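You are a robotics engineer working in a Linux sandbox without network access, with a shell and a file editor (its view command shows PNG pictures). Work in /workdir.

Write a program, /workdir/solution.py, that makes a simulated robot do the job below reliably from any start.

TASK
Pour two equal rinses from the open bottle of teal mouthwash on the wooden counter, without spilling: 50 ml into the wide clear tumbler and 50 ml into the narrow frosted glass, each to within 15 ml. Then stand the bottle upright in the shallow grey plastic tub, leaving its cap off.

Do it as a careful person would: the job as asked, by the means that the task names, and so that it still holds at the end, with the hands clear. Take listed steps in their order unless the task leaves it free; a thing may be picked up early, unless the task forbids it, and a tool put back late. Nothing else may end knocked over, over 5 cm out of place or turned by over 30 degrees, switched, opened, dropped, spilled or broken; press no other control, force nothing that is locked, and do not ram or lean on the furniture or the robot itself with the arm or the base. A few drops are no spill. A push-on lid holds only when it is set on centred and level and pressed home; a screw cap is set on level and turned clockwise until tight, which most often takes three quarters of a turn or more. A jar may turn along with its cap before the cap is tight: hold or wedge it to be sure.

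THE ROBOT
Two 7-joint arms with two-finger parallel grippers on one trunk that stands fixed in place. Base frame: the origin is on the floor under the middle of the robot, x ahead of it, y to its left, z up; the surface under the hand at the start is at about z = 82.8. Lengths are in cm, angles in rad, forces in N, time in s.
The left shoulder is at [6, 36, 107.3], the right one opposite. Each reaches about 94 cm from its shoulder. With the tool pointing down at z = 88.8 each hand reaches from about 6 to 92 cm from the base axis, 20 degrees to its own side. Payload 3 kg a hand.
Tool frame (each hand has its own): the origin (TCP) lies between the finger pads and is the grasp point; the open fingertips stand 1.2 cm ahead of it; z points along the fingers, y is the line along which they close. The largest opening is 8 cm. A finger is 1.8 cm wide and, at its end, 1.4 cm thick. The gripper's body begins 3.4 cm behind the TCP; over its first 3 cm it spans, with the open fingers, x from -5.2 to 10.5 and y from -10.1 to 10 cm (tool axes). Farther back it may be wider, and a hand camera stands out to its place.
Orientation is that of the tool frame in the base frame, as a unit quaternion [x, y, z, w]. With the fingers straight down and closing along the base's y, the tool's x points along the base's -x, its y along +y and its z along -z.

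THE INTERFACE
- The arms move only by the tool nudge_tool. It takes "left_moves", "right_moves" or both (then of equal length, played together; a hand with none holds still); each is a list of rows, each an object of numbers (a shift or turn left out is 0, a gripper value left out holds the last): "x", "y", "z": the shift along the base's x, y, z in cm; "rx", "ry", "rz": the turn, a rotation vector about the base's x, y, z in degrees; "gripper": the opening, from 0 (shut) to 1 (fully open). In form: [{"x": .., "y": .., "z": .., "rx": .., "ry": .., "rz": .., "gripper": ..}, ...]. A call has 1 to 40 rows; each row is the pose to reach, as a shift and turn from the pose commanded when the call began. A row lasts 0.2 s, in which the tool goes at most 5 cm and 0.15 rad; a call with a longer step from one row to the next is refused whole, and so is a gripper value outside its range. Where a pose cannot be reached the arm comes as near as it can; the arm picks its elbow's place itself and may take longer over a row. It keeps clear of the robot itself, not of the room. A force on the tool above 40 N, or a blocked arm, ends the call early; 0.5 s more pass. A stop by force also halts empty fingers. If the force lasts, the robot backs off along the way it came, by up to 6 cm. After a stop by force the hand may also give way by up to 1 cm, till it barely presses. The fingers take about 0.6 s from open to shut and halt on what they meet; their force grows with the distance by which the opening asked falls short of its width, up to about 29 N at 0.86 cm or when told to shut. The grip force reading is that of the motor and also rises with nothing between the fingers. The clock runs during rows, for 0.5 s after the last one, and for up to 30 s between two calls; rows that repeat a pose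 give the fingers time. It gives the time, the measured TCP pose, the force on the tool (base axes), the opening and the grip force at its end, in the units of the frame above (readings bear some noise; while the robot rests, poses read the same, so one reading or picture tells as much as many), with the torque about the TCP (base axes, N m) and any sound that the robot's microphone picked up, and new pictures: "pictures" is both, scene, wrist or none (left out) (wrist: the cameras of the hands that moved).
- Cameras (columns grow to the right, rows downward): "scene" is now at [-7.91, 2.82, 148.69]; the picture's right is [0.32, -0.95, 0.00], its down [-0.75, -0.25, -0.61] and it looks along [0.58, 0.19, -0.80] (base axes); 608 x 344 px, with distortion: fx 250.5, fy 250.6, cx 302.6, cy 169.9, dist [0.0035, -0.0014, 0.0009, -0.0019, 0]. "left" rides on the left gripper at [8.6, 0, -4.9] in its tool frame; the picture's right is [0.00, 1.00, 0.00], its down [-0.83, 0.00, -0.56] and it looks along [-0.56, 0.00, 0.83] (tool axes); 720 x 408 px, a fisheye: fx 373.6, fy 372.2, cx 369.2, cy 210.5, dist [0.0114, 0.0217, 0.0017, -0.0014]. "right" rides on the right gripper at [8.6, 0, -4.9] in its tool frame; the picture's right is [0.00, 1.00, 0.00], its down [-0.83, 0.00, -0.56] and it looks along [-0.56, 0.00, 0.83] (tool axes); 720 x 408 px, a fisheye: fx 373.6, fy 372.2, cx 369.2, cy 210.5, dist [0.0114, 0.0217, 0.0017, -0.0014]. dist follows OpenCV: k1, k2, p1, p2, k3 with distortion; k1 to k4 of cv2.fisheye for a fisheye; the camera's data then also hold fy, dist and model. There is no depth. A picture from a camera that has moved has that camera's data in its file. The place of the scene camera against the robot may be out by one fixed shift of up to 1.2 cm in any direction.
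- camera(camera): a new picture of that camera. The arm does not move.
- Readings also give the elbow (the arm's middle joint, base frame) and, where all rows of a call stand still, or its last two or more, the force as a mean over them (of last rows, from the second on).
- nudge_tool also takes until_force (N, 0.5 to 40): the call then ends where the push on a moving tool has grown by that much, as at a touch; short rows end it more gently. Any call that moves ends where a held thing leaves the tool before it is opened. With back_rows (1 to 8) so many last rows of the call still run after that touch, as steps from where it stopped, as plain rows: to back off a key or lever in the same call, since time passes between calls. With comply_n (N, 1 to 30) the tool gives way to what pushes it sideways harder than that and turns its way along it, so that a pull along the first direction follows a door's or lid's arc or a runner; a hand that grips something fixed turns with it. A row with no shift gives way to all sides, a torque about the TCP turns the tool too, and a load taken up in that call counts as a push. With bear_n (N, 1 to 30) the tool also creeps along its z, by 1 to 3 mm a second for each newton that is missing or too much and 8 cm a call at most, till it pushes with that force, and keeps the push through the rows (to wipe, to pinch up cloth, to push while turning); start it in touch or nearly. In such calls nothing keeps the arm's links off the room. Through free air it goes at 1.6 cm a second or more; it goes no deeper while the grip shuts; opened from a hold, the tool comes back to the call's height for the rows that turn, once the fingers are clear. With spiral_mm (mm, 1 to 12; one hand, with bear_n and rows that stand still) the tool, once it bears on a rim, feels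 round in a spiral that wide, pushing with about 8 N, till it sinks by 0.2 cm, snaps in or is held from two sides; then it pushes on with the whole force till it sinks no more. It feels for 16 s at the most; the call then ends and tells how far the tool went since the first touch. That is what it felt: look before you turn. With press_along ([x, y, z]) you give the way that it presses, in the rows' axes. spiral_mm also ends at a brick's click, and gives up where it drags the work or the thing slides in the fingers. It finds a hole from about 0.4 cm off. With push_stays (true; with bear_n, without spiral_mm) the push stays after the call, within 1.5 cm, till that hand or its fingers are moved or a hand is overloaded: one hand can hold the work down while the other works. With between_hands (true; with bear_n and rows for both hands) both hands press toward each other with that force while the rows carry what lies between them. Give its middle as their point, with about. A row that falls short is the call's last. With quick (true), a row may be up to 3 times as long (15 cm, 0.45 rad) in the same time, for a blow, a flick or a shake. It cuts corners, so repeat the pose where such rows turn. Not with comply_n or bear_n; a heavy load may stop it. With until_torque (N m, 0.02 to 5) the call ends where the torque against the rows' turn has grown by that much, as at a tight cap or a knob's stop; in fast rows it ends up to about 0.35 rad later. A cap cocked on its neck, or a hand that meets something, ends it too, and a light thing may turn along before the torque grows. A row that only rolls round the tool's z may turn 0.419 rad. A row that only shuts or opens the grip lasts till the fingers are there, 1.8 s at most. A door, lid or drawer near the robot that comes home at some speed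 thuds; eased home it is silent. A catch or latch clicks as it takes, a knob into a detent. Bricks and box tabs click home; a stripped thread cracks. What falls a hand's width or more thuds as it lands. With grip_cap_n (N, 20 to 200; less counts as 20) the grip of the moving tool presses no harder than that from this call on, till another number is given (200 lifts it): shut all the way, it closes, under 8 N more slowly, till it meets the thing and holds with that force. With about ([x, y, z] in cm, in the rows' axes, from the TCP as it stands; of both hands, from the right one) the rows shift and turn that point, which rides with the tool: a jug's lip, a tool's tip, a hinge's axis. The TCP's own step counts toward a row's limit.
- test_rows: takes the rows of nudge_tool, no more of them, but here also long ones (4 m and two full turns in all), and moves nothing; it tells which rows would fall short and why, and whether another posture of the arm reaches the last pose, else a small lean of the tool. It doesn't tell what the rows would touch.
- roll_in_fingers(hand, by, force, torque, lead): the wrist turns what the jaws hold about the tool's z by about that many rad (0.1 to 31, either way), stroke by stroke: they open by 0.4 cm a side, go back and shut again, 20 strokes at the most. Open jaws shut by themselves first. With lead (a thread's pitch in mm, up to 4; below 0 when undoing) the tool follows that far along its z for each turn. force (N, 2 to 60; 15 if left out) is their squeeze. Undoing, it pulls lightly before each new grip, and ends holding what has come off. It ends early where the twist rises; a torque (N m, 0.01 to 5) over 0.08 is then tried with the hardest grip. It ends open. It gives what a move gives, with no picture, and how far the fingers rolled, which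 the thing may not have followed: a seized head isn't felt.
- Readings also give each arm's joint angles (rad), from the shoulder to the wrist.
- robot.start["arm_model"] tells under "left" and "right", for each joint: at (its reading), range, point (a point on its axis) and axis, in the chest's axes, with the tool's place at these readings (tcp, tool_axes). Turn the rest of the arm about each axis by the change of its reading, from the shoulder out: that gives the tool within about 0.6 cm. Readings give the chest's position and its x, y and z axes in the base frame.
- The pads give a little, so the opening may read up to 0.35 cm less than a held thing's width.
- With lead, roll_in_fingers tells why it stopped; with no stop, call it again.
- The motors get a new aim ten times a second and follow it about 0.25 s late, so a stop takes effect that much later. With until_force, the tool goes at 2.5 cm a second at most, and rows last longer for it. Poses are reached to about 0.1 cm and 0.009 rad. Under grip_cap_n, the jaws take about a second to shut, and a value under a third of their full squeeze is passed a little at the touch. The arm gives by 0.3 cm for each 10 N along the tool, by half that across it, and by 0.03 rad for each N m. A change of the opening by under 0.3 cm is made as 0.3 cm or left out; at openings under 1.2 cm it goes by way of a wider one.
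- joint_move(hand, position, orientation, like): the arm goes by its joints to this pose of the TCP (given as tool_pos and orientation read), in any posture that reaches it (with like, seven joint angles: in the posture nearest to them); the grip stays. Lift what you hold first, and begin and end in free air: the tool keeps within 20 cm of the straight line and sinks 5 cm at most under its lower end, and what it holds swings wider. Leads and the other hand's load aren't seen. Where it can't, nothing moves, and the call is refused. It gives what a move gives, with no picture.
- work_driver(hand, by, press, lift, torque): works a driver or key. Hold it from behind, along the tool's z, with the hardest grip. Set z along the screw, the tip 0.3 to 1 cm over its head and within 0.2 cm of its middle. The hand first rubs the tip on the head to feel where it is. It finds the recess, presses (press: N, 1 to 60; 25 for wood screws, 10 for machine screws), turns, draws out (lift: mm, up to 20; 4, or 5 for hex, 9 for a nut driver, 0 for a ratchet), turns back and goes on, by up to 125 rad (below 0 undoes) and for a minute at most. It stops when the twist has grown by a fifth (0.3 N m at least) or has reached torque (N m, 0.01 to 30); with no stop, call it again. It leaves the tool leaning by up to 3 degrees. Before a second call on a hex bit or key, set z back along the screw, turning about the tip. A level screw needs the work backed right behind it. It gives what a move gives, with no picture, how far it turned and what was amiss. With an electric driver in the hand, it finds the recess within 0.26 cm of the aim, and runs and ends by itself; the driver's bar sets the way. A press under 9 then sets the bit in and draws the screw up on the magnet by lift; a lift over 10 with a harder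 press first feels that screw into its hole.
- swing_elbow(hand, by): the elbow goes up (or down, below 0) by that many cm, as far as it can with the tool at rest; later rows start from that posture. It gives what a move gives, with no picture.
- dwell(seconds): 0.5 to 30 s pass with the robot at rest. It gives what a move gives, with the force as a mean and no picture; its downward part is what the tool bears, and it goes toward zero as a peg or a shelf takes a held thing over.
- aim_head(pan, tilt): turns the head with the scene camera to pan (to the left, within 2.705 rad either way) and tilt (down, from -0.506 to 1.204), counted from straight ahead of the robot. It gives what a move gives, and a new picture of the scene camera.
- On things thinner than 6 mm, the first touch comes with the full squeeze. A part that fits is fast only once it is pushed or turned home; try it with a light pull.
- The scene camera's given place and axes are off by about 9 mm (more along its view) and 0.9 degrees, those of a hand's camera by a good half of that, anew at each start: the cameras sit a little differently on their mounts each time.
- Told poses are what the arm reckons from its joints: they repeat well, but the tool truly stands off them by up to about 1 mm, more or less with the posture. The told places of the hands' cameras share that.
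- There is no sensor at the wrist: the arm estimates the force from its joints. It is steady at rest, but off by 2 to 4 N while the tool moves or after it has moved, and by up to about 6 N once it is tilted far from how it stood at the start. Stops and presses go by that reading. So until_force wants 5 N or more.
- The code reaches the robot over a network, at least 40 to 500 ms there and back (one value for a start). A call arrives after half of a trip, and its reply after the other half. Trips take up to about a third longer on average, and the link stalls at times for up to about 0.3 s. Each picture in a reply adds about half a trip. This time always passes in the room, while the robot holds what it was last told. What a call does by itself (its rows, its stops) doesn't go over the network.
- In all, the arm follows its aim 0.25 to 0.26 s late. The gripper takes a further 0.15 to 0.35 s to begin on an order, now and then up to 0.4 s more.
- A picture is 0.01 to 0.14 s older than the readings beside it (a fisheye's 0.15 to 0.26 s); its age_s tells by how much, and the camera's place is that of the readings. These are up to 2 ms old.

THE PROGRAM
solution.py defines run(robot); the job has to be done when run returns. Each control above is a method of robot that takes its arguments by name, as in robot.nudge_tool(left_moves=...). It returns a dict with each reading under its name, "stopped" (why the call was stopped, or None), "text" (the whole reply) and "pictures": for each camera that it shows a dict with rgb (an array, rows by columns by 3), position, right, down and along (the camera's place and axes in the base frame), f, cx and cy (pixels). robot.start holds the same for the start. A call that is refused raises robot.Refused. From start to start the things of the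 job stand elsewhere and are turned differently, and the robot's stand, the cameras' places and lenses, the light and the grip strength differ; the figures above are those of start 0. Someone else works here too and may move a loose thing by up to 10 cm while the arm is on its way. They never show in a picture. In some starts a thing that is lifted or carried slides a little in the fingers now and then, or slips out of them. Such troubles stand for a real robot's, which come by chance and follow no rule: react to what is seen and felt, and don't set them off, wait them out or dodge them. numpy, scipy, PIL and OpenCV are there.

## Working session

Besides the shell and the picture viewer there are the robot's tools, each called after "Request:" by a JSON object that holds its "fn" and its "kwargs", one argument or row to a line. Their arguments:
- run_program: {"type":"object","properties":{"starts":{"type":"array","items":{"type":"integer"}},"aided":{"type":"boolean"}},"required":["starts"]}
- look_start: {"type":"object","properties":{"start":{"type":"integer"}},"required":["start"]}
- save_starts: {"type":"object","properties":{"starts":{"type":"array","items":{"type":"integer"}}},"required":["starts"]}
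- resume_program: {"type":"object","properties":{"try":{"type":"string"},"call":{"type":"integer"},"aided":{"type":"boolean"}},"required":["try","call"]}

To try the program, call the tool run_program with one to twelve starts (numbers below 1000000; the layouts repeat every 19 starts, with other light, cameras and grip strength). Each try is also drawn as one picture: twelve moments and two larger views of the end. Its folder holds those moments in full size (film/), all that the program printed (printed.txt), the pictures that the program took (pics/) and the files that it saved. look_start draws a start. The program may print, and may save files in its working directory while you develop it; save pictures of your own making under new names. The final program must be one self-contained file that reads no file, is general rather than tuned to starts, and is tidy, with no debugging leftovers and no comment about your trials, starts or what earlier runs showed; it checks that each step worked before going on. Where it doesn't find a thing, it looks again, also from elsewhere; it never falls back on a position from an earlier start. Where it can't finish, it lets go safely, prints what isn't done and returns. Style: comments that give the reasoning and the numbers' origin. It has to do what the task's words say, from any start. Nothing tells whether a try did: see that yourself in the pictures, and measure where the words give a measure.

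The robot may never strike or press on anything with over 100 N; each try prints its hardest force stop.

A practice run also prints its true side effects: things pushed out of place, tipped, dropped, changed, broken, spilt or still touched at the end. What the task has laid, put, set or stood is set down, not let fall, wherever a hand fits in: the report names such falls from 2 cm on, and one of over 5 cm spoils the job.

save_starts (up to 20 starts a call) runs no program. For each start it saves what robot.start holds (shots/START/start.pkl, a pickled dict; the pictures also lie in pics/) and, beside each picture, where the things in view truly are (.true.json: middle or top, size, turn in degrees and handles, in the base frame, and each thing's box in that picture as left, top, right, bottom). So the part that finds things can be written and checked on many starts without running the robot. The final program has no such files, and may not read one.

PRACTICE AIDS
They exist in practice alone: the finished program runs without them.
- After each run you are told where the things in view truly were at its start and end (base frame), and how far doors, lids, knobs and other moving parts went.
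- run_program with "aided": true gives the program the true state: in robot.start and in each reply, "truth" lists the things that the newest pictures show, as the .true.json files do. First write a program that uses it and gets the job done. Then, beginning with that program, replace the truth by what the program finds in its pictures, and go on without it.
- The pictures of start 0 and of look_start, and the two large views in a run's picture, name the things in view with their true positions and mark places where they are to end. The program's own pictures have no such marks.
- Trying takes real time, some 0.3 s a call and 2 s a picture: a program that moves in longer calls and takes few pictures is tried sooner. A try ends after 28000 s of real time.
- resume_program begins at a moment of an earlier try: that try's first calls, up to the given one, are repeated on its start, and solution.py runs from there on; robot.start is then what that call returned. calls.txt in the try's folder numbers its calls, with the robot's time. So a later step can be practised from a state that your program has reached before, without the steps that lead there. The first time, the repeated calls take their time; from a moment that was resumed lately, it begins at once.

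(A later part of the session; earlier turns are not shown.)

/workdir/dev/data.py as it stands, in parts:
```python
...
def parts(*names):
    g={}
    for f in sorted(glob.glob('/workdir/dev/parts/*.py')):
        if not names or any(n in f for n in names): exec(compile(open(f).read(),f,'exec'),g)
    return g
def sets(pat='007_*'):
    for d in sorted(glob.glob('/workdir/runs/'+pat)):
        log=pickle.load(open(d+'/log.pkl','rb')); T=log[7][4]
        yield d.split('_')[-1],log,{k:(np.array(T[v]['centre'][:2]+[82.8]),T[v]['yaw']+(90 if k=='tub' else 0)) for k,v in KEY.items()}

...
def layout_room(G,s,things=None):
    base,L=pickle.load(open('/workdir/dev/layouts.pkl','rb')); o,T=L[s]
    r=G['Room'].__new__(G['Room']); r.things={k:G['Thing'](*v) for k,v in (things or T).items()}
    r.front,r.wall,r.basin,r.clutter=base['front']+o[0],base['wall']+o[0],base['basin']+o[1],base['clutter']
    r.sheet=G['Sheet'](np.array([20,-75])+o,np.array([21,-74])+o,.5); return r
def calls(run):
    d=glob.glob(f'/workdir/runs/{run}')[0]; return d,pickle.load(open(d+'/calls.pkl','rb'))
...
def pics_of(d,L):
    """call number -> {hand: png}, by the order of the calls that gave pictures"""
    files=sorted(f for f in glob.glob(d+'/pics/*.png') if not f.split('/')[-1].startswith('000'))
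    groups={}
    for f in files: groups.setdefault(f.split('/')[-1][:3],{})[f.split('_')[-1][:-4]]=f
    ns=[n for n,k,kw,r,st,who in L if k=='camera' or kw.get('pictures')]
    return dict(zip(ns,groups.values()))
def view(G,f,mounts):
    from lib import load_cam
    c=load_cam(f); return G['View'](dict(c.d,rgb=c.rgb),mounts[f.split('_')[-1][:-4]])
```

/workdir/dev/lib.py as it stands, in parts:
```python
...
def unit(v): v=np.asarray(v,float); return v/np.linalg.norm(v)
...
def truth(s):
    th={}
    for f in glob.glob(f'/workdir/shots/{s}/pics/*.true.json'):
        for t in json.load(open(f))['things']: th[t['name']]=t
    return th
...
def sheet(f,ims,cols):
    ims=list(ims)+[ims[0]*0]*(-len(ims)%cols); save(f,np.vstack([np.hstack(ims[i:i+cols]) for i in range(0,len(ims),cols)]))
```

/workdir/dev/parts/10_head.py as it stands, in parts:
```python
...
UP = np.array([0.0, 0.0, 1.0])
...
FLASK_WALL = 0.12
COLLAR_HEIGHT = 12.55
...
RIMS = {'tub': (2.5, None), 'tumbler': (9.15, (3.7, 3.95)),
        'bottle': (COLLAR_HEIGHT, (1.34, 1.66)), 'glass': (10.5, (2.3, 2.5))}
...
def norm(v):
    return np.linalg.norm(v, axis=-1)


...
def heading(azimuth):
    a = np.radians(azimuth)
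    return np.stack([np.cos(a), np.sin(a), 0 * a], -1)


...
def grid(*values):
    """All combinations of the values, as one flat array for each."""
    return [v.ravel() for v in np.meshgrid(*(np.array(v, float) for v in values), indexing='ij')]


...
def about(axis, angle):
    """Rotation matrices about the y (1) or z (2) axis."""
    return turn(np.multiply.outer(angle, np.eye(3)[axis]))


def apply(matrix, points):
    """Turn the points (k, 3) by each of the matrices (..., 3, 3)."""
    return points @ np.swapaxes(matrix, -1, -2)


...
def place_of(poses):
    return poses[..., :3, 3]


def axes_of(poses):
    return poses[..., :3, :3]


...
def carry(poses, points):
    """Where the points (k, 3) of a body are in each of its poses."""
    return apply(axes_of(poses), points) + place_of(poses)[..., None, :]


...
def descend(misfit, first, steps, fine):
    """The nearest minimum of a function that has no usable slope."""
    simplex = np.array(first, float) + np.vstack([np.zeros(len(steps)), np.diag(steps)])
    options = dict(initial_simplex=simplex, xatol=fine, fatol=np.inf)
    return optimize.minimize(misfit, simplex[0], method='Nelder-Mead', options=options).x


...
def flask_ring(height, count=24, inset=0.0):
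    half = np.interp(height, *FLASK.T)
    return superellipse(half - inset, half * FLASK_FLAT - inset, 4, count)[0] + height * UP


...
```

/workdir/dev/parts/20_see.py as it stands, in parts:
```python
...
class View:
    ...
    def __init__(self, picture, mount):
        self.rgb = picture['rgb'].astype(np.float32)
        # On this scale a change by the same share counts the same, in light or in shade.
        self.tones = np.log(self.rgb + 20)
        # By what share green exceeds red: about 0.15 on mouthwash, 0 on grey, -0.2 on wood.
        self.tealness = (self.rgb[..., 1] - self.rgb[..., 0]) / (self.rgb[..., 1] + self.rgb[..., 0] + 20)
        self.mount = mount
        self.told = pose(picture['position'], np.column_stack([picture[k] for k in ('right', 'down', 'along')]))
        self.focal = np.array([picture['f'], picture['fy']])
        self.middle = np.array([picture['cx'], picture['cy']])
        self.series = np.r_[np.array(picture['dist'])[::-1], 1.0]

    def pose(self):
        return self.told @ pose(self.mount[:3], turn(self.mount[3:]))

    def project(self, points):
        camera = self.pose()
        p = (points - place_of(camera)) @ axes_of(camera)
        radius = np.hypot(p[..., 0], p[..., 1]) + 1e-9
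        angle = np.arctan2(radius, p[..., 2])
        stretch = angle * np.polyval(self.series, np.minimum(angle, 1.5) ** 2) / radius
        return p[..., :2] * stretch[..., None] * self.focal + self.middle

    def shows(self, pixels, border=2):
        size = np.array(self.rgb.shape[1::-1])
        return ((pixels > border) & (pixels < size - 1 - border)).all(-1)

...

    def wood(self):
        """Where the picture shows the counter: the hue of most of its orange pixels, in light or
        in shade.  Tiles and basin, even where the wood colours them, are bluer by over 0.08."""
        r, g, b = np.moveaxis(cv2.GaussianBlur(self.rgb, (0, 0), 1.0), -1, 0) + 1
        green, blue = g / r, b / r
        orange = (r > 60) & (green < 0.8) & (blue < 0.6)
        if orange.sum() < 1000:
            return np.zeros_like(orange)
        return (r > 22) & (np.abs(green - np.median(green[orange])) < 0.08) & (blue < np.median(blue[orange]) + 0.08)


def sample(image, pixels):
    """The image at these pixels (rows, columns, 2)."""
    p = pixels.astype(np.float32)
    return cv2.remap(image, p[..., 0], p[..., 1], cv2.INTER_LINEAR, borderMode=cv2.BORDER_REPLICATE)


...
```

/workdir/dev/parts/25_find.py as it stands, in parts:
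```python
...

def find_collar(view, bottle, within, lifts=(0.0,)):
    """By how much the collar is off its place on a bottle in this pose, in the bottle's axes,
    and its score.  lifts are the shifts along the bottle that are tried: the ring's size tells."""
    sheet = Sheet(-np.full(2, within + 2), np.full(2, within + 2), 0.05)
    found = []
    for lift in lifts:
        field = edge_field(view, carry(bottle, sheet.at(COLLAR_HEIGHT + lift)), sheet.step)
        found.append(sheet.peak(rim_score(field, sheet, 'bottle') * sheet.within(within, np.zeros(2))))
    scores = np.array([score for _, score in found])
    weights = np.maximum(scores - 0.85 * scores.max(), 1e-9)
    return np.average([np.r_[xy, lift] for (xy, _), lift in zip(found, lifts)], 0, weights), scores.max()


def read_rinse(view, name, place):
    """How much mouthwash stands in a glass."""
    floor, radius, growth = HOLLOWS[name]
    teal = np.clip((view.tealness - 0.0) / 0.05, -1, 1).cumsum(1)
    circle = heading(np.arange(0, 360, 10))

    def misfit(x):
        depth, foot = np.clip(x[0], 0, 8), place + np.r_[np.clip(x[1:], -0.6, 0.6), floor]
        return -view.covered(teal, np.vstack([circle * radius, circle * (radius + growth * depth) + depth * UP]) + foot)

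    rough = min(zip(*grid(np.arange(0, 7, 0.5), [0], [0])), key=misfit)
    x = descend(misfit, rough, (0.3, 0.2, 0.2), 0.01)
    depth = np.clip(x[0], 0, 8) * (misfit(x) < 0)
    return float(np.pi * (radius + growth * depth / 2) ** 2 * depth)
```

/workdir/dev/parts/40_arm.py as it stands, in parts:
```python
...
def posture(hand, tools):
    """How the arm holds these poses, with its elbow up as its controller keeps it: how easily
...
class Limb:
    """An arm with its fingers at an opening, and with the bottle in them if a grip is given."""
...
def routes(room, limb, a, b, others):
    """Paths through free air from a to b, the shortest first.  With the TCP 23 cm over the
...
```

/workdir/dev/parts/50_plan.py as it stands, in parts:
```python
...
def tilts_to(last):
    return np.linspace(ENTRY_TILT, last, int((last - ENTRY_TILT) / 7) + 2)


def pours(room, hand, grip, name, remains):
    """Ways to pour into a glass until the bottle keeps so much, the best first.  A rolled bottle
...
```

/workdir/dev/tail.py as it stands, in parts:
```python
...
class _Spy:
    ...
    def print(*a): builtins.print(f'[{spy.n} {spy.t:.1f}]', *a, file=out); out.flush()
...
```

```bash
cd /workdir/dev; python - <<'E'
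s=open('parts/20_see.py').read()
s=s.replace('''    def wood(self):''','''    def steps(self, curves, blur):
        """How the tones change across each piece of these curves (n, k, 3), from right to left."""
        pixels = self.project(curves)
        middles = (pixels[:, 1:] + pixels[:, :-1]) / 2
        aside = 1.5 * blur * unit(np.diff(pixels, axis=1))[..., ::-1] * [1, -1]
        image = cv2.GaussianBlur(self.tones, (0, 0), blur) if blur not in self.blurred else self.blurred[blur]
        self.blurred[blur] = image
        return (sample(image, middles + aside) - sample(image, middles - aside)) * self.shows(middles)[..., None]

    def wood(self):''')
s=s.replace('''        self.mount = mount
''','''        self.blurred = {}
        self.mount = mount
''')
open('parts/20_see.py','w').write(s)
s=open('parts/25_find.py').read()
a=s.index('def find_collar'); b=s.index('def read_rinse')
s=s[:a]+'''def displaced(bottle, slides):
    """The bottle's poses after each slide: a shift in its own axes, and a lean about its collar."""
    lean, collar = about(1, slides[..., 3]), COLLAR_HEIGHT * UP
    return bottle @ pose(slides[..., :3] + collar - lean @ collar, lean)


def fit_collar(view, bottle, slide, *spans):
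    """The slide that puts a held bottle's collar where its camera sees it, sought within the spans
    about the given one, and a score: over 0.2 if it is seen.  At 5 cm a pixel is 0.015 cm."""
    circle = heading(np.arange(-180, 181, 6))
    inner, outer = RIMS['bottle'][1]

    def score(shifts, blur):
        poses = displaced(bottle, slide + np.pad(np.atleast_2d(shifts), ((0, 0), (0, 1))))
        # The collar is a plain band between two edges, whether it is lighter or darker than its ground.
        return sum(weight * np.sqrt(norm(view.steps(carry(poses, circle * radius + COLLAR_HEIGHT * UP), blur))).mean(1)
                   for radius, weight in ((inner, 1), (outer, 1), ((inner + outer) / 2, -1.5)))

    shifts = np.column_stack(grid(*(np.arange(low, high + 0.01, 0.06) for low, high in spans)))
    shift = shifts[np.argmax(score(shifts, 2.0) - 0.03 * norm(shifts))]
    shift = descend(lambda s: -score(s, 1.2)[0], shift, (0.03, 0.03, 0.05), 0.005)
    return slide + np.r_[shift, 0], score(shift, 1.2)[0]


def fit_lean(view, bottle, slide, level):
    """The lean of a held bottle that is about upright and filled to this level, good to 2 degrees.
    The collar's shape tells little of it, but the front edge of the mouthwash lies far under the
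    collar, and red gains on green across it."""
    slides = slide + np.multiply.outer(np.arange(-12, 12.1, 0.5), [0, 0, 0, 1])
    poses = displaced(bottle, slides)
    edge = np.roll(flask_ring(0.3, 144, FLASK_WALL + 0.05), 24, 0)[:49]
    edges = np.tile(edge, (len(poses), 1, 1))
    edges[..., 2] = np.clip(level - np.outer(poses[:, 2, 0] / poses[:, 2, 2], edge[:, 0]), 0.3, 9.0)
    steps = view.steps(apply(axes_of(poses), edges) + place_of(poses)[:, None], 1.5)
    score = np.median(steps[..., 1] - steps[..., 0], 1) - 0.005 * np.abs(slides[:, 3] - slide[3])
    return slides[np.argmax(score)] if score.max() > 0.05 else slide


'''+s[b:]
open('parts/25_find.py','w').write(s)
E
cat > t16.py <<'E'
from t13 import items,np,G
import time
globals().update(G)
for j,(n,v,B0,xt,F,style) in enumerate(items):
    t=time.time()
    if n in(26,54,80): x0,s=fit_collar(v,B0,np.zeros(4),(-.9,.9),(-.24,.24),(-.3,.6)); x=x0; xt0=xt
    else: x,s=fit_collar(v,B0,x,(-.9,1.8),(0,0),(-1.5,.5))
    tilt=np.degrees(np.arccos(displaced(B0,x)[2,2])); y=x
    if tilt<45: y=fit_lean(v,B0,x,5.5 if j in(5,6) else 7.2)
    print(n,style,'tilt %.0f'%tilt,'true',(xt-xt0*[1,1,1,0]).round(2),'fit',(y-x0).round(2),'%.2f'%s,'%.2fs'%(time.time()-t))
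E
python t16.py
```

```text
26 1 tilt 0 true [0.   0.   0.   0.91] fit [0.  0.  0.  0.5] 0.98 0.14s
28 1 tilt 0 true [-0.    0.04 -0.04  0.91] fit [-0.01  0.01 -0.    0.5 ] 0.95 0.05s
34 1 tilt 33 true [-0.04 -0.04  0.06  0.11] fit [-0.01  0.02  0.    0.5 ] 1.06 0.05s
37 1 tilt 70 true [-0.11  0.03  0.01 -0.35] fit [-0.06  0.02 -0.03  0.  ] 0.75 0.05s
51 1 tilt 79 true [-0.09  0.02  0.02 -0.62] fit [0.02 0.03 0.07 0.  ] 0.71 0.06s
67 1 tilt 34 true [-0.14 -0.02  0.01 -3.51] fit [-0.13 -0.    0.05 -1.5 ] 0.91 0.07s
75 1 tilt 28 true [ 0.96  0.04 -0.55  0.77] fit [ 0.98  0.04 -0.53  2.  ] 1.46 0.06s
26 1 tilt 0 true [0.   0.   0.   0.03] fit [0.  0.  0.  0.5] 1.16 0.15s
28 1 tilt 0 true [-0.07  0.01 -0.02 -0.09] fit [-0.03 -0.02 -0.01  0.5 ] 1.14 0.06s
39 1 tilt 0 true [-0.07  0.01 -0.02 -0.09] fit [-0.02 -0.03  0.01  0.5 ] 1.16 0.06s
42 1 tilt 10 true [0.08 0.03 0.08 0.51] fit [ 0.01 -0.02  0.03  0.5 ] 1.16 0.06s
54 0 tilt 0 true [ 0.   0.   0.  -0.1] fit [0. 0. 0. 0.] 1.56 0.13s
56 0 tilt 0 true [-0.05 -0.05  0.06 -0.1 ] fit [-0.05 -0.03  0.01  0.  ] 1.55 0.05s
62 0 tilt 36 true [-0.1  -0.01 -0.09 -0.38] fit [-0.07  0.04 -0.07  0.  ] 1.51 0.06s
63 0 tilt 36 true [-0.1  -0.01 -0.09 -0.38] fit [-0.07  0.04 -0.07  0.  ] 1.51 0.06s
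68 0 tilt 34 true [-0.02  0.03 -0.07  0.21] fit [ 0.03  0.05 -0.04 -0.5 ] 1.51 0.06s
80 0 tilt 0 true [0. 0. 0. 0.] fit [0. 0. 0. 0.] 1.61 0.13s
82 0 tilt 0 true [0.05 0.06 0.07 0.9 ] fit [-0.05  0.01  0.08  0.  ] 1.57 0.05s
88 0 tilt 37 true [ 0.05  0.02 -0.04  0.  ] fit [ 0.    0.01 -0.08  0.  ] 1.52 0.05s
89 0 tilt 37 true [ 0.05  0.02 -0.04  0.  ] fit [ 0.02  0.01 -0.09  0.  ] 1.52 0.06s
94 0 tilt 30 true [ 0.06  0.01 -0.07  0.41] fit [ 0.02  0.01 -0.    0.  ] 1.51 0.05s
```

```bash
cd /workdir/dev
cat > t17.py <<'E'
from data import *
from lib import *
G=parts(); globals().update(G)
d,L=calls('009_start8'); P=pics_of(d,L); ims=[]
for n in (33,41,49,55,63,66):
    st=L[n-1][4]; v=view(G,P[n]['left'],st['mounts']); p=st['things']['tumbler'][0]
    c=v.project(p+4*UP).astype(int); im=v.rgb.astype(np.uint8)
    pad=np.pad(im,((200,200),(200,200),(0,0))); im=pad[c[1]+200-150:c[1]+200+100,c[0]+200-100:c[0]+200+100]
    ims.append(cv2.resize(im,None,fx=2.6,fy=2.6,interpolation=cv2.INTER_CUBIC)); print(n,p,place_of(v.pose())-p,read_rinse(v,'tumbler',p))
sheet('/tmp/m.png',ims,3)
E
python t17.py
```

```text
33 [56.94307399 -9.00582603 82.8       ] [18.16472693 31.33640915 22.43697109] 0.0
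41 [56.94307399 -9.00582603 82.8       ] [18.17504495 31.31666713 22.44678075] 9.859226573358727
49 [56.94307399 -9.00582603 82.8       ] [18.17504495 31.31666713 22.44678075] 21.954497455146846
55 [56.94307399 -9.00582603 82.8       ] [18.17503256 31.30668214 22.44678075] 37.66337753941273
63 [56.94307399 -9.00582603 82.8       ] [18.17503256 31.29668214 22.44678075] 51.124137961991714
66 [56.94307399 -9.00582603 82.8       ] [18.16499802 31.30668214 22.44678075] 35.09222814640801
```

View /tmp/m.png

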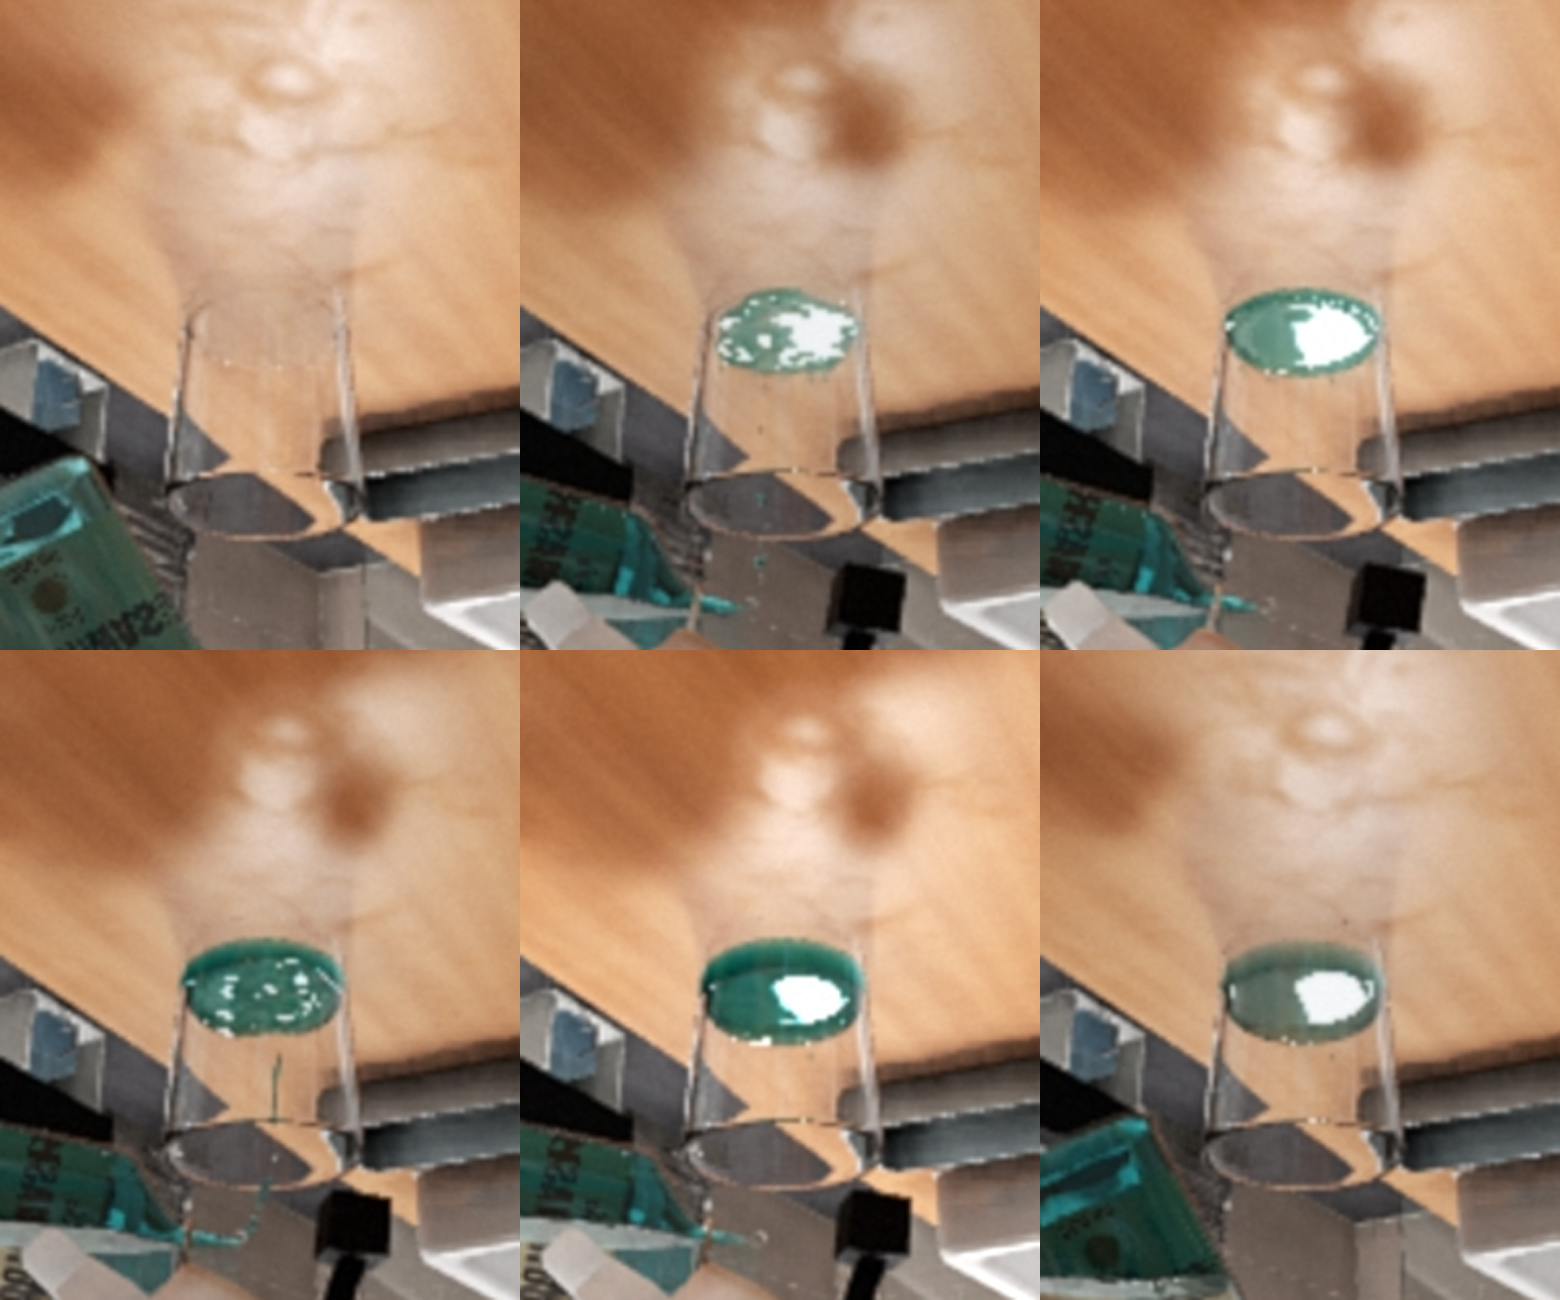

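```bash
cd /workdir/dev; head -24 ../runs/009_start3/log.txt | cut -c1-260; cat > t18.py <<'E'
from data import *
G=parts(); globals().update(G)
d,L=calls('009_start3'); st=L[28][4]; q=L[26][3]['right_joint angles']; print(q)
room=layout_room(G,3,st['things']); grip=st['hold']['first']; limb=Limb('right',4.1,grip)
a=st['tools']['right']
for m,way in pours(room,'right',grip,'tumbler',145)[:3]:
    tools=way.tools(room,grip,tilts_to(88)); print(m,way,posture('right',tools)[1].round(1))
    for p in routes(room,limb,a,tools[0],None)[:2]:
        e,q7,_=posture('right',np.concatenate([a[None],p])); print(len(p),q7.round(1),e.round(1))
E
python t18.py
```

```text
[23 54.9] pre-grasp right 1 ['tumbler', 'glass', 'tub'] [0.01 0.05 0.  ] 0.97
[26 58.8] gripped 4.07 [ 0.05  0.07 -0.18] 0.53
[28 60.9] advance tumbler ['tumbler', 'glass', 'tub'] slid 0.62 t 60.9
[29 60.9]    TEST right hand would fall short: row 18, 19, 20, 21, 22, 23, 24, 25, 26, 27, 28, 29, 30, 31, 32, 33, 34, 35, 36, 37, 38, 39, 40 (row 18: joint 7 at its end (1 is at the shoulder); short by 0.3 cm and 2.688 rad; another posture of the 
[30 60.9]    TEST right hand would fall short: row 18, 19, 20, 21, 22, 23, 24, 25, 26, 27, 28, 29, 30, 31, 32, 33, 34, 35, 36, 37, 38, 39, 40 (row 18: joint 7 at its end (1 is at the shoulder); short by 0.8 cm and 2.618 rad; another posture of the 
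[31 60.9]    TEST right hand would fall short: row 19, 20, 21, 22, 23, 24, 25, 26, 27, 28, 29, 30, 31, 32, 33, 34, 35, 36, 37, 38, 39, 40 (row 19: joint 7 at its end (1 is at the shoulder); short by 0.7 cm and 2.705 rad; another posture of the arm 
[32 60.9]    TEST right hand would fall short: row 19, 20, 21, 22, 23, 24, 25, 26, 27, 28, 29, 30, 31, 32, 33, 34, 35, 36, 37, 38, 39, 40 (row 19: joint 7 at its end (1 is at the shoulder); short by 0.4 cm and 2.74 rad; another posture of the arm r
[33 60.9]    TEST right hand would fall short: row 20, 21, 22, 23, 24, 25, 26, 27, 28, 29, 30, 31, 32, 33, 34, 35, 36, 37, 38, 39, 40 (row 20: joint 7 at its end (1 is at the shoulder); short by 0.4 cm and 2.723 rad; another posture of the arm reac
[34 60.9]    TEST right hand would fall short: row 21, 22, 23, 24, 25, 26, 27, 28, 29, 30, 31, 32, 33, 34, 35, 36, 37, 38, 39, 40 (row 21: joint 7 at its end (1 is at the shoulder); short by 0.7 cm and 2.618 rad; another posture of the arm reaches 
[35 60.9]    TEST right hand would fall short: row 20, 21, 22, 23, 24, 25, 26, 27, 28, 29, 30, 31, 32, 33, 34, 35, 36, 37, 38, 39, 40 (row 20: joint 7 at its end (1 is at the shoulder); short by 0.5 cm and 2.827 rad; another posture of the arm reac
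[36 60.9]    TEST right hand would fall short: row 21, 22, 23, 24, 25, 26, 27, 28, 29, 30, 31, 32, 33, 34, 35, 36, 37, 38, 39, 40 (row 21: joint 7 at its end (1 is at the shoulder); short by 0.4 cm and 2.81 rad; another posture of the arm reaches t
[37 60.9]    TEST right hand would fall short: row 18, 19, 20, 21, 22, 23, 24, 25, 26, 27, 28, 29, 30, 31, 32, 33, 34, 35, 36, 37, 38, 39, 40 (row 18: joint 7 at its end (1 is at the shoulder); short by 0.6 cm and 2.478 rad; another posture of the 
[38 60.9]    TEST right hand would fall short: row 18, 19, 20, 21, 22, 23, 24, 25, 26, 27, 28, 29, 30, 31, 32, 33, 34, 35, 36, 37, 38, 39, 40 (row 18: joint 7 at its end (1 is at the shoulder); short by 0.4 cm and 2.566 rad; another posture of the 
[39 60.9] advance tumbler [] slid 1.11 t 60.9
[44 69.7] set down False [ 0.02 -0.18  0.62]
[45 72.4]    STOP stopped in row 10 (right hand): the force on the tool changed by as much as was 
[45 72.4] set down True [-0.04  0.07 -0.42]
[48 75.7] stands [-1.93 -0.16  0.  ] 0.66
[51 83.5] pre-grasp right 0 ['tumbler', 'glass', 'tub'] [ 0.44 -0.07  0.  ] 0.98
[54 87.5] gripped 4.14 [-0.02  0.01 -0.21] 0.61
[56 89.7] advance tumbler ['tumbler', 'glass', 'tub'] slid 0.59 t 89.7
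[61 97.5] confirm tumbler [-0.08  0.19  0.  ] 0.58
[63 97.5] advance tumbler ['tumbler', 'glass', 'tub'] slid 2.88 t 97.5
[70 109.5] set down False [0.03 0.05 0.72]
[0.26, 0.213, -0.049, 1.963, 0.733, 0.791, 1.635]
1.9999999999949256 Pour(name='tumbler', azimuth=np.float64(310.0), roll=0, lift=0) [-1.5 -1.6 -1.7 -1.8 -1.9 -2.  -2.  -2.1 -2.2 -2.2]
35 [ 1.6  1.6  1.5  1.4  1.3  1.3  1.2  1.1  1.   0.9  0.9  0.8  0.7  0.6
  0.5  0.4  0.3  0.2  0.1 -0.  -0.1 -0.3 -0.4 -0.5 -0.6 -0.7 -0.8 -0.9
 -1.  -1.1 -1.2 -1.3 -1.4 -1.5 -1.5 -1.5] [0.8 1.  1.  1.  1.  1.  1.  1.  1.  1.  1.  1.  0.9 0.8 0.7 0.6 0.5 0.5
 0.5 0.5 0.5 0.6 0.6 0.7 0.8 0.9 1.  1.  1.  1.  1.  1.  1.  1.  1.  1. ]
34 [ 1.6  1.6  1.5  1.4  1.3  1.2  1.2  1.1  1.   0.9  0.8  0.7  0.7  0.6
  0.5  0.4  0.3  0.2  0.1 -0.  -0.1 -0.2 -0.3 -0.4 -0.6 -0.7 -0.8 -0.9
 -1.  -1.1 -1.2 -1.3 -1.4 -1.5 -1.5] [0.8 1.  1.  1.  1.  1.  1.  1.  1.  1.  1.  1.  1.  0.9 0.8 0.8 0.7 0.7
 0.7 0.7 0.8 0.8 0.9 1.  1.  1.  1.  1.  1.  1.  1.  1.  1.  1.  1. ]
1.999999999994888 Pour(name='tumbler', azimuth=np.float64(320.0), roll=0, lift=0) [-1.7 -1.8 -1.9 -2.  -2.  -2.1 -2.2 -2.2 -2.2 -2.2]
36 [ 1.6  1.6  1.5  1.4  1.3  1.2  1.2  1.1  1.   0.9  0.8  0.7  0.7  0.6
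  0.5  0.4  0.2  0.1  0.  -0.1 -0.2 -0.3 -0.4 -0.5 -0.6 -0.7 -0.8 -0.9
 -1.  -1.1 -1.3 -1.4 -1.5 -1.6 -1.6 -1.7 -1.7] [0.8 1.  1.  1.  1.  1.  1.  1.  1.  1.  1.  1.  1.  0.8 0.7 0.7 0.6 0.6
 0.6 0.6 0.7 0.7 0.8 0.9 1.  1.  1.  1.  1.  1.  1.  1.  1.  1.  1.  1.
 1. ]
37 [ 1.6  1.6  1.5  1.4  1.3  1.3  1.2  1.1  1.   0.9  0.8  0.8  0.7  0.6
  0.5  0.4  0.3  0.1  0.  -0.1 -0.2 -0.3 -0.4 -0.5 -0.6 -0.7 -0.8 -0.9
 -1.1 -1.2 -1.3 -1.4 -1.5 -1.6 -1.6 -1.7 -1.7 -1.7] [0.8 1.  1.  1.  1.  1.  1.  1.  1.  1.  1.  1.  0.8 0.7 0.6 0.5 0.4 0.4
 0.4 0.4 0.4 0.4 0.5 0.6 0.7 0.8 0.9 1.  1.  1.  1.  1.  1.  1.  1.  1.
 1.  1. ]
1.9999999999947233 Pour(name='tumbler', azimuth=np.float64(300.0), roll=0, lift=0) [-1.4 -1.5 -1.6 -1.6 -1.7 -1.8 -1.9 -2.  -2.1 -2.1]
34 [ 1.6  1.6  1.5  1.4  1.3  1.3  1.2  1.1  1.   1.   0.9  0.8  0.7  0.6
  0.5  0.4  0.3  0.2  0.1 -0.  -0.1 -0.2 -0.3 -0.4 -0.5 -0.6 -0.7 -0.9
 -1.  -1.1 -1.2 -1.3 -1.3 -1.3 -1.4] [0.8 1.  1.  1.  1.  1.  1.  1.  1.  1.  1.  1.  0.9 0.7 0.6 0.5 0.4 0.4
 0.4 0.3 0.4 0.4 0.4 0.5 0.6 0.7 0.8 0.9 0.9 1.  1.  1.  1.  1.  1. ]
33 [ 1.6  1.6  1.5  1.4  1.3  1.3  1.2  1.1  1.   0.9  0.9  0.8  0.7  0.6
  0.5  0.4  0.3  0.2  0.1 -0.  -0.1 -0.2 -0.3 -0.4 -0.5 -0.6 -0.7 -0.8
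 -0.9 -1.  -1.2 -1.3 -1.3 -1.4] [0.8 1.  1.  1.  1.  1.  1.  1.  1.  1.  1.  1.  1.  0.9 0.8 0.7 0.6 0.6
 0.6 0.6 0.6 0.7 0.7 0.8 0.9 1.  1.  1.  1.  1.  1.  1.  1.  1. ]
```

```bash
cd /workdir/dev; python - <<'E'
from data import *
from lib import truth
import pickle
base,L=pickle.load(open('layouts.pkl','rb'))
print({k:v for k,v in base.items() if k!='clutter'})
for s in range(19):
    T=truth(s); o=L[s][0]
    print(s,o,' '.join(f"{k[:9]}:{t['centre'][0]-o[0]:.0f},{t['centre'][1]-o[1]:.0f}" for k,t in sorted(T.items()) if 'centre' in t))
for d in sorted(glob.glob('/workdir/runs/007_*')):
    log=pickle.load(open(d+'/log.pkl','rb')); s=int(d.split('start')[1]); T0=truth(s%19); mv={}
    for e in log[:9]:
        for k,t in e[4].items():
            if k in T0 and 'centre' in t: mv[k]=max(mv.get(k,0),np.linalg.norm(np.subtract(t['centre'],T0[k]['centre'])))
    print(s,{k:round(v,1) for k,v in mv.items() if v>.2})
E
```

```text
{'front': np.float64(42.5), 'wall': np.float64(94.0), 'basin': np.float64(-27.7)}
0 [-0. -0.] cotton ba:97,-33 cotton bu:100,-20 deodorant:104,-29 drip tub:55,-8 hair clay:100,-5 hair wax :100,-12 mouthwash:62,-21 rinsing c:50,22 roll-on d:98,-26 toothbrus:62,20
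1 [ 5. -5.] basin plu:85,17 cleaning :75,24 drip tub:58,-18 hair clay:100,-5 mouthwash:72,-22 rinsing c:56,12 soap bar:87,5 soap disp:85,27 soap disp:84,27 toothbrus:48,-2 ultraviol:71,39
2 [10.  0.] drip tub:61,12 mouthwash:70,-17 rinsing c:45,26 toothbrus:66,22 ultraviol:71,39
3 [ 5. -5.] drip tub:85,-8 mouthwash:64,-10 rinsing c:57,5 soap disp:84,27 toothbrus:45,-3
4 [ -0. -10.] drip tub:69,-9 mouthwash:59,9 rinsing c:76,11 soap disp:84,27 toothbrus:44,13
5 [  5. -10.] cleaning :75,24 drip tub:54,-8 mouthwash:60,-23 rinsing c:52,11 soap disp:84,27 toothbrus:50,1 ultraviol:71,39
6 [ 10. -10.] drip tub:66,-13 mouthwash:48,-9 rinsing c:61,18 toothbrus:66,2
7 [5. 0.] cleaning :75,24 drip tub:59,-18 mouthwash:47,7 rinsing c:46,20 roll-on d:98,-26 soap disp:85,27 soap disp:84,27 toothbrus:60,11 ultraviol:77,47 ultraviol:78,47 ultraviol:71,39
8 [  5. -10.] cleaning :75,24 drip tub:56,-17 mouthwash:72,-22 rinsing c:52,1 soap disp:85,27 soap disp:84,27 toothbrus:48,28 ultraviol:71,39
9 [ 5. -5.] cleaning :75,24 drip tub:58,-16 mouthwash:72,-20 rinsing c:66,8 soap disp:85,27 soap disp:84,27 toothbrus:66,28 ultraviol:71,39
10 [10. -0.] drip tub:66,-16 mouthwash:48,-6 rinsing c:54,14 toothbrus:66,12
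11 [ -0. -10.] battery t:75,67 drip tub:68,7 mouthwash:51,13 rinsing c:64,28 soap disp:84,27 toothbrus:46,23 ultraviol:77,47 ultraviol:78,47 ultraviol:71,39
12 [10. -5.] drip tub:68,-6 mouthwash:46,-4 rinsing c:48,11 toothbrus:53,22
13 [-0. -0.] basin plu:85,17 cleaning :75,24 drip tub:73,-15 mouthwash:51,-17 rinsing c:59,12 soap bar:87,5 soap disp:85,27 soap disp:84,27 toothbrus:60,3 ultraviol:71,39
14 [ 5. -5.] drip tub:75,-20 mouthwash:48,-14 rinsing c:48,21 toothbrus:74,3
15 [  5. -10.] drip tub:70,10 mouthwash:49,-19 rinsing c:46,14 toothbrus:56,28
16 [-0.  0.] cleaning :75,24 cotton bu:100,-20 cotton bu:100,-20 drip tub:75,-0 hair wax :100,-12 hair wax :100,-12 mouthwash:59,-23 rinsing c:52,17 roll-on d:98,-26 soap disp:85,27 soap disp:84,27 toothbrus:63,8 ultraviol:71,39
17 [ 10. -10.] drip tub:73,13 mouthwash:58,7 rinsing c:47,10 soap disp:84,27 toothbrus:48,-3
18 [  5. -10.] basin plu:85,17 cleaning :75,24 drip tub:74,-10 mouthwash:44,-25 rinsing c:61,5 soap disp:85,27 soap disp:84,27 toothbrus:48,3 ultraviol:78,47 ultraviol:71,39
19 {}
20 {}
21 {}
22 {}
23 {}
24 {}
25 {}
26 {}
27 {}
28 {}
```

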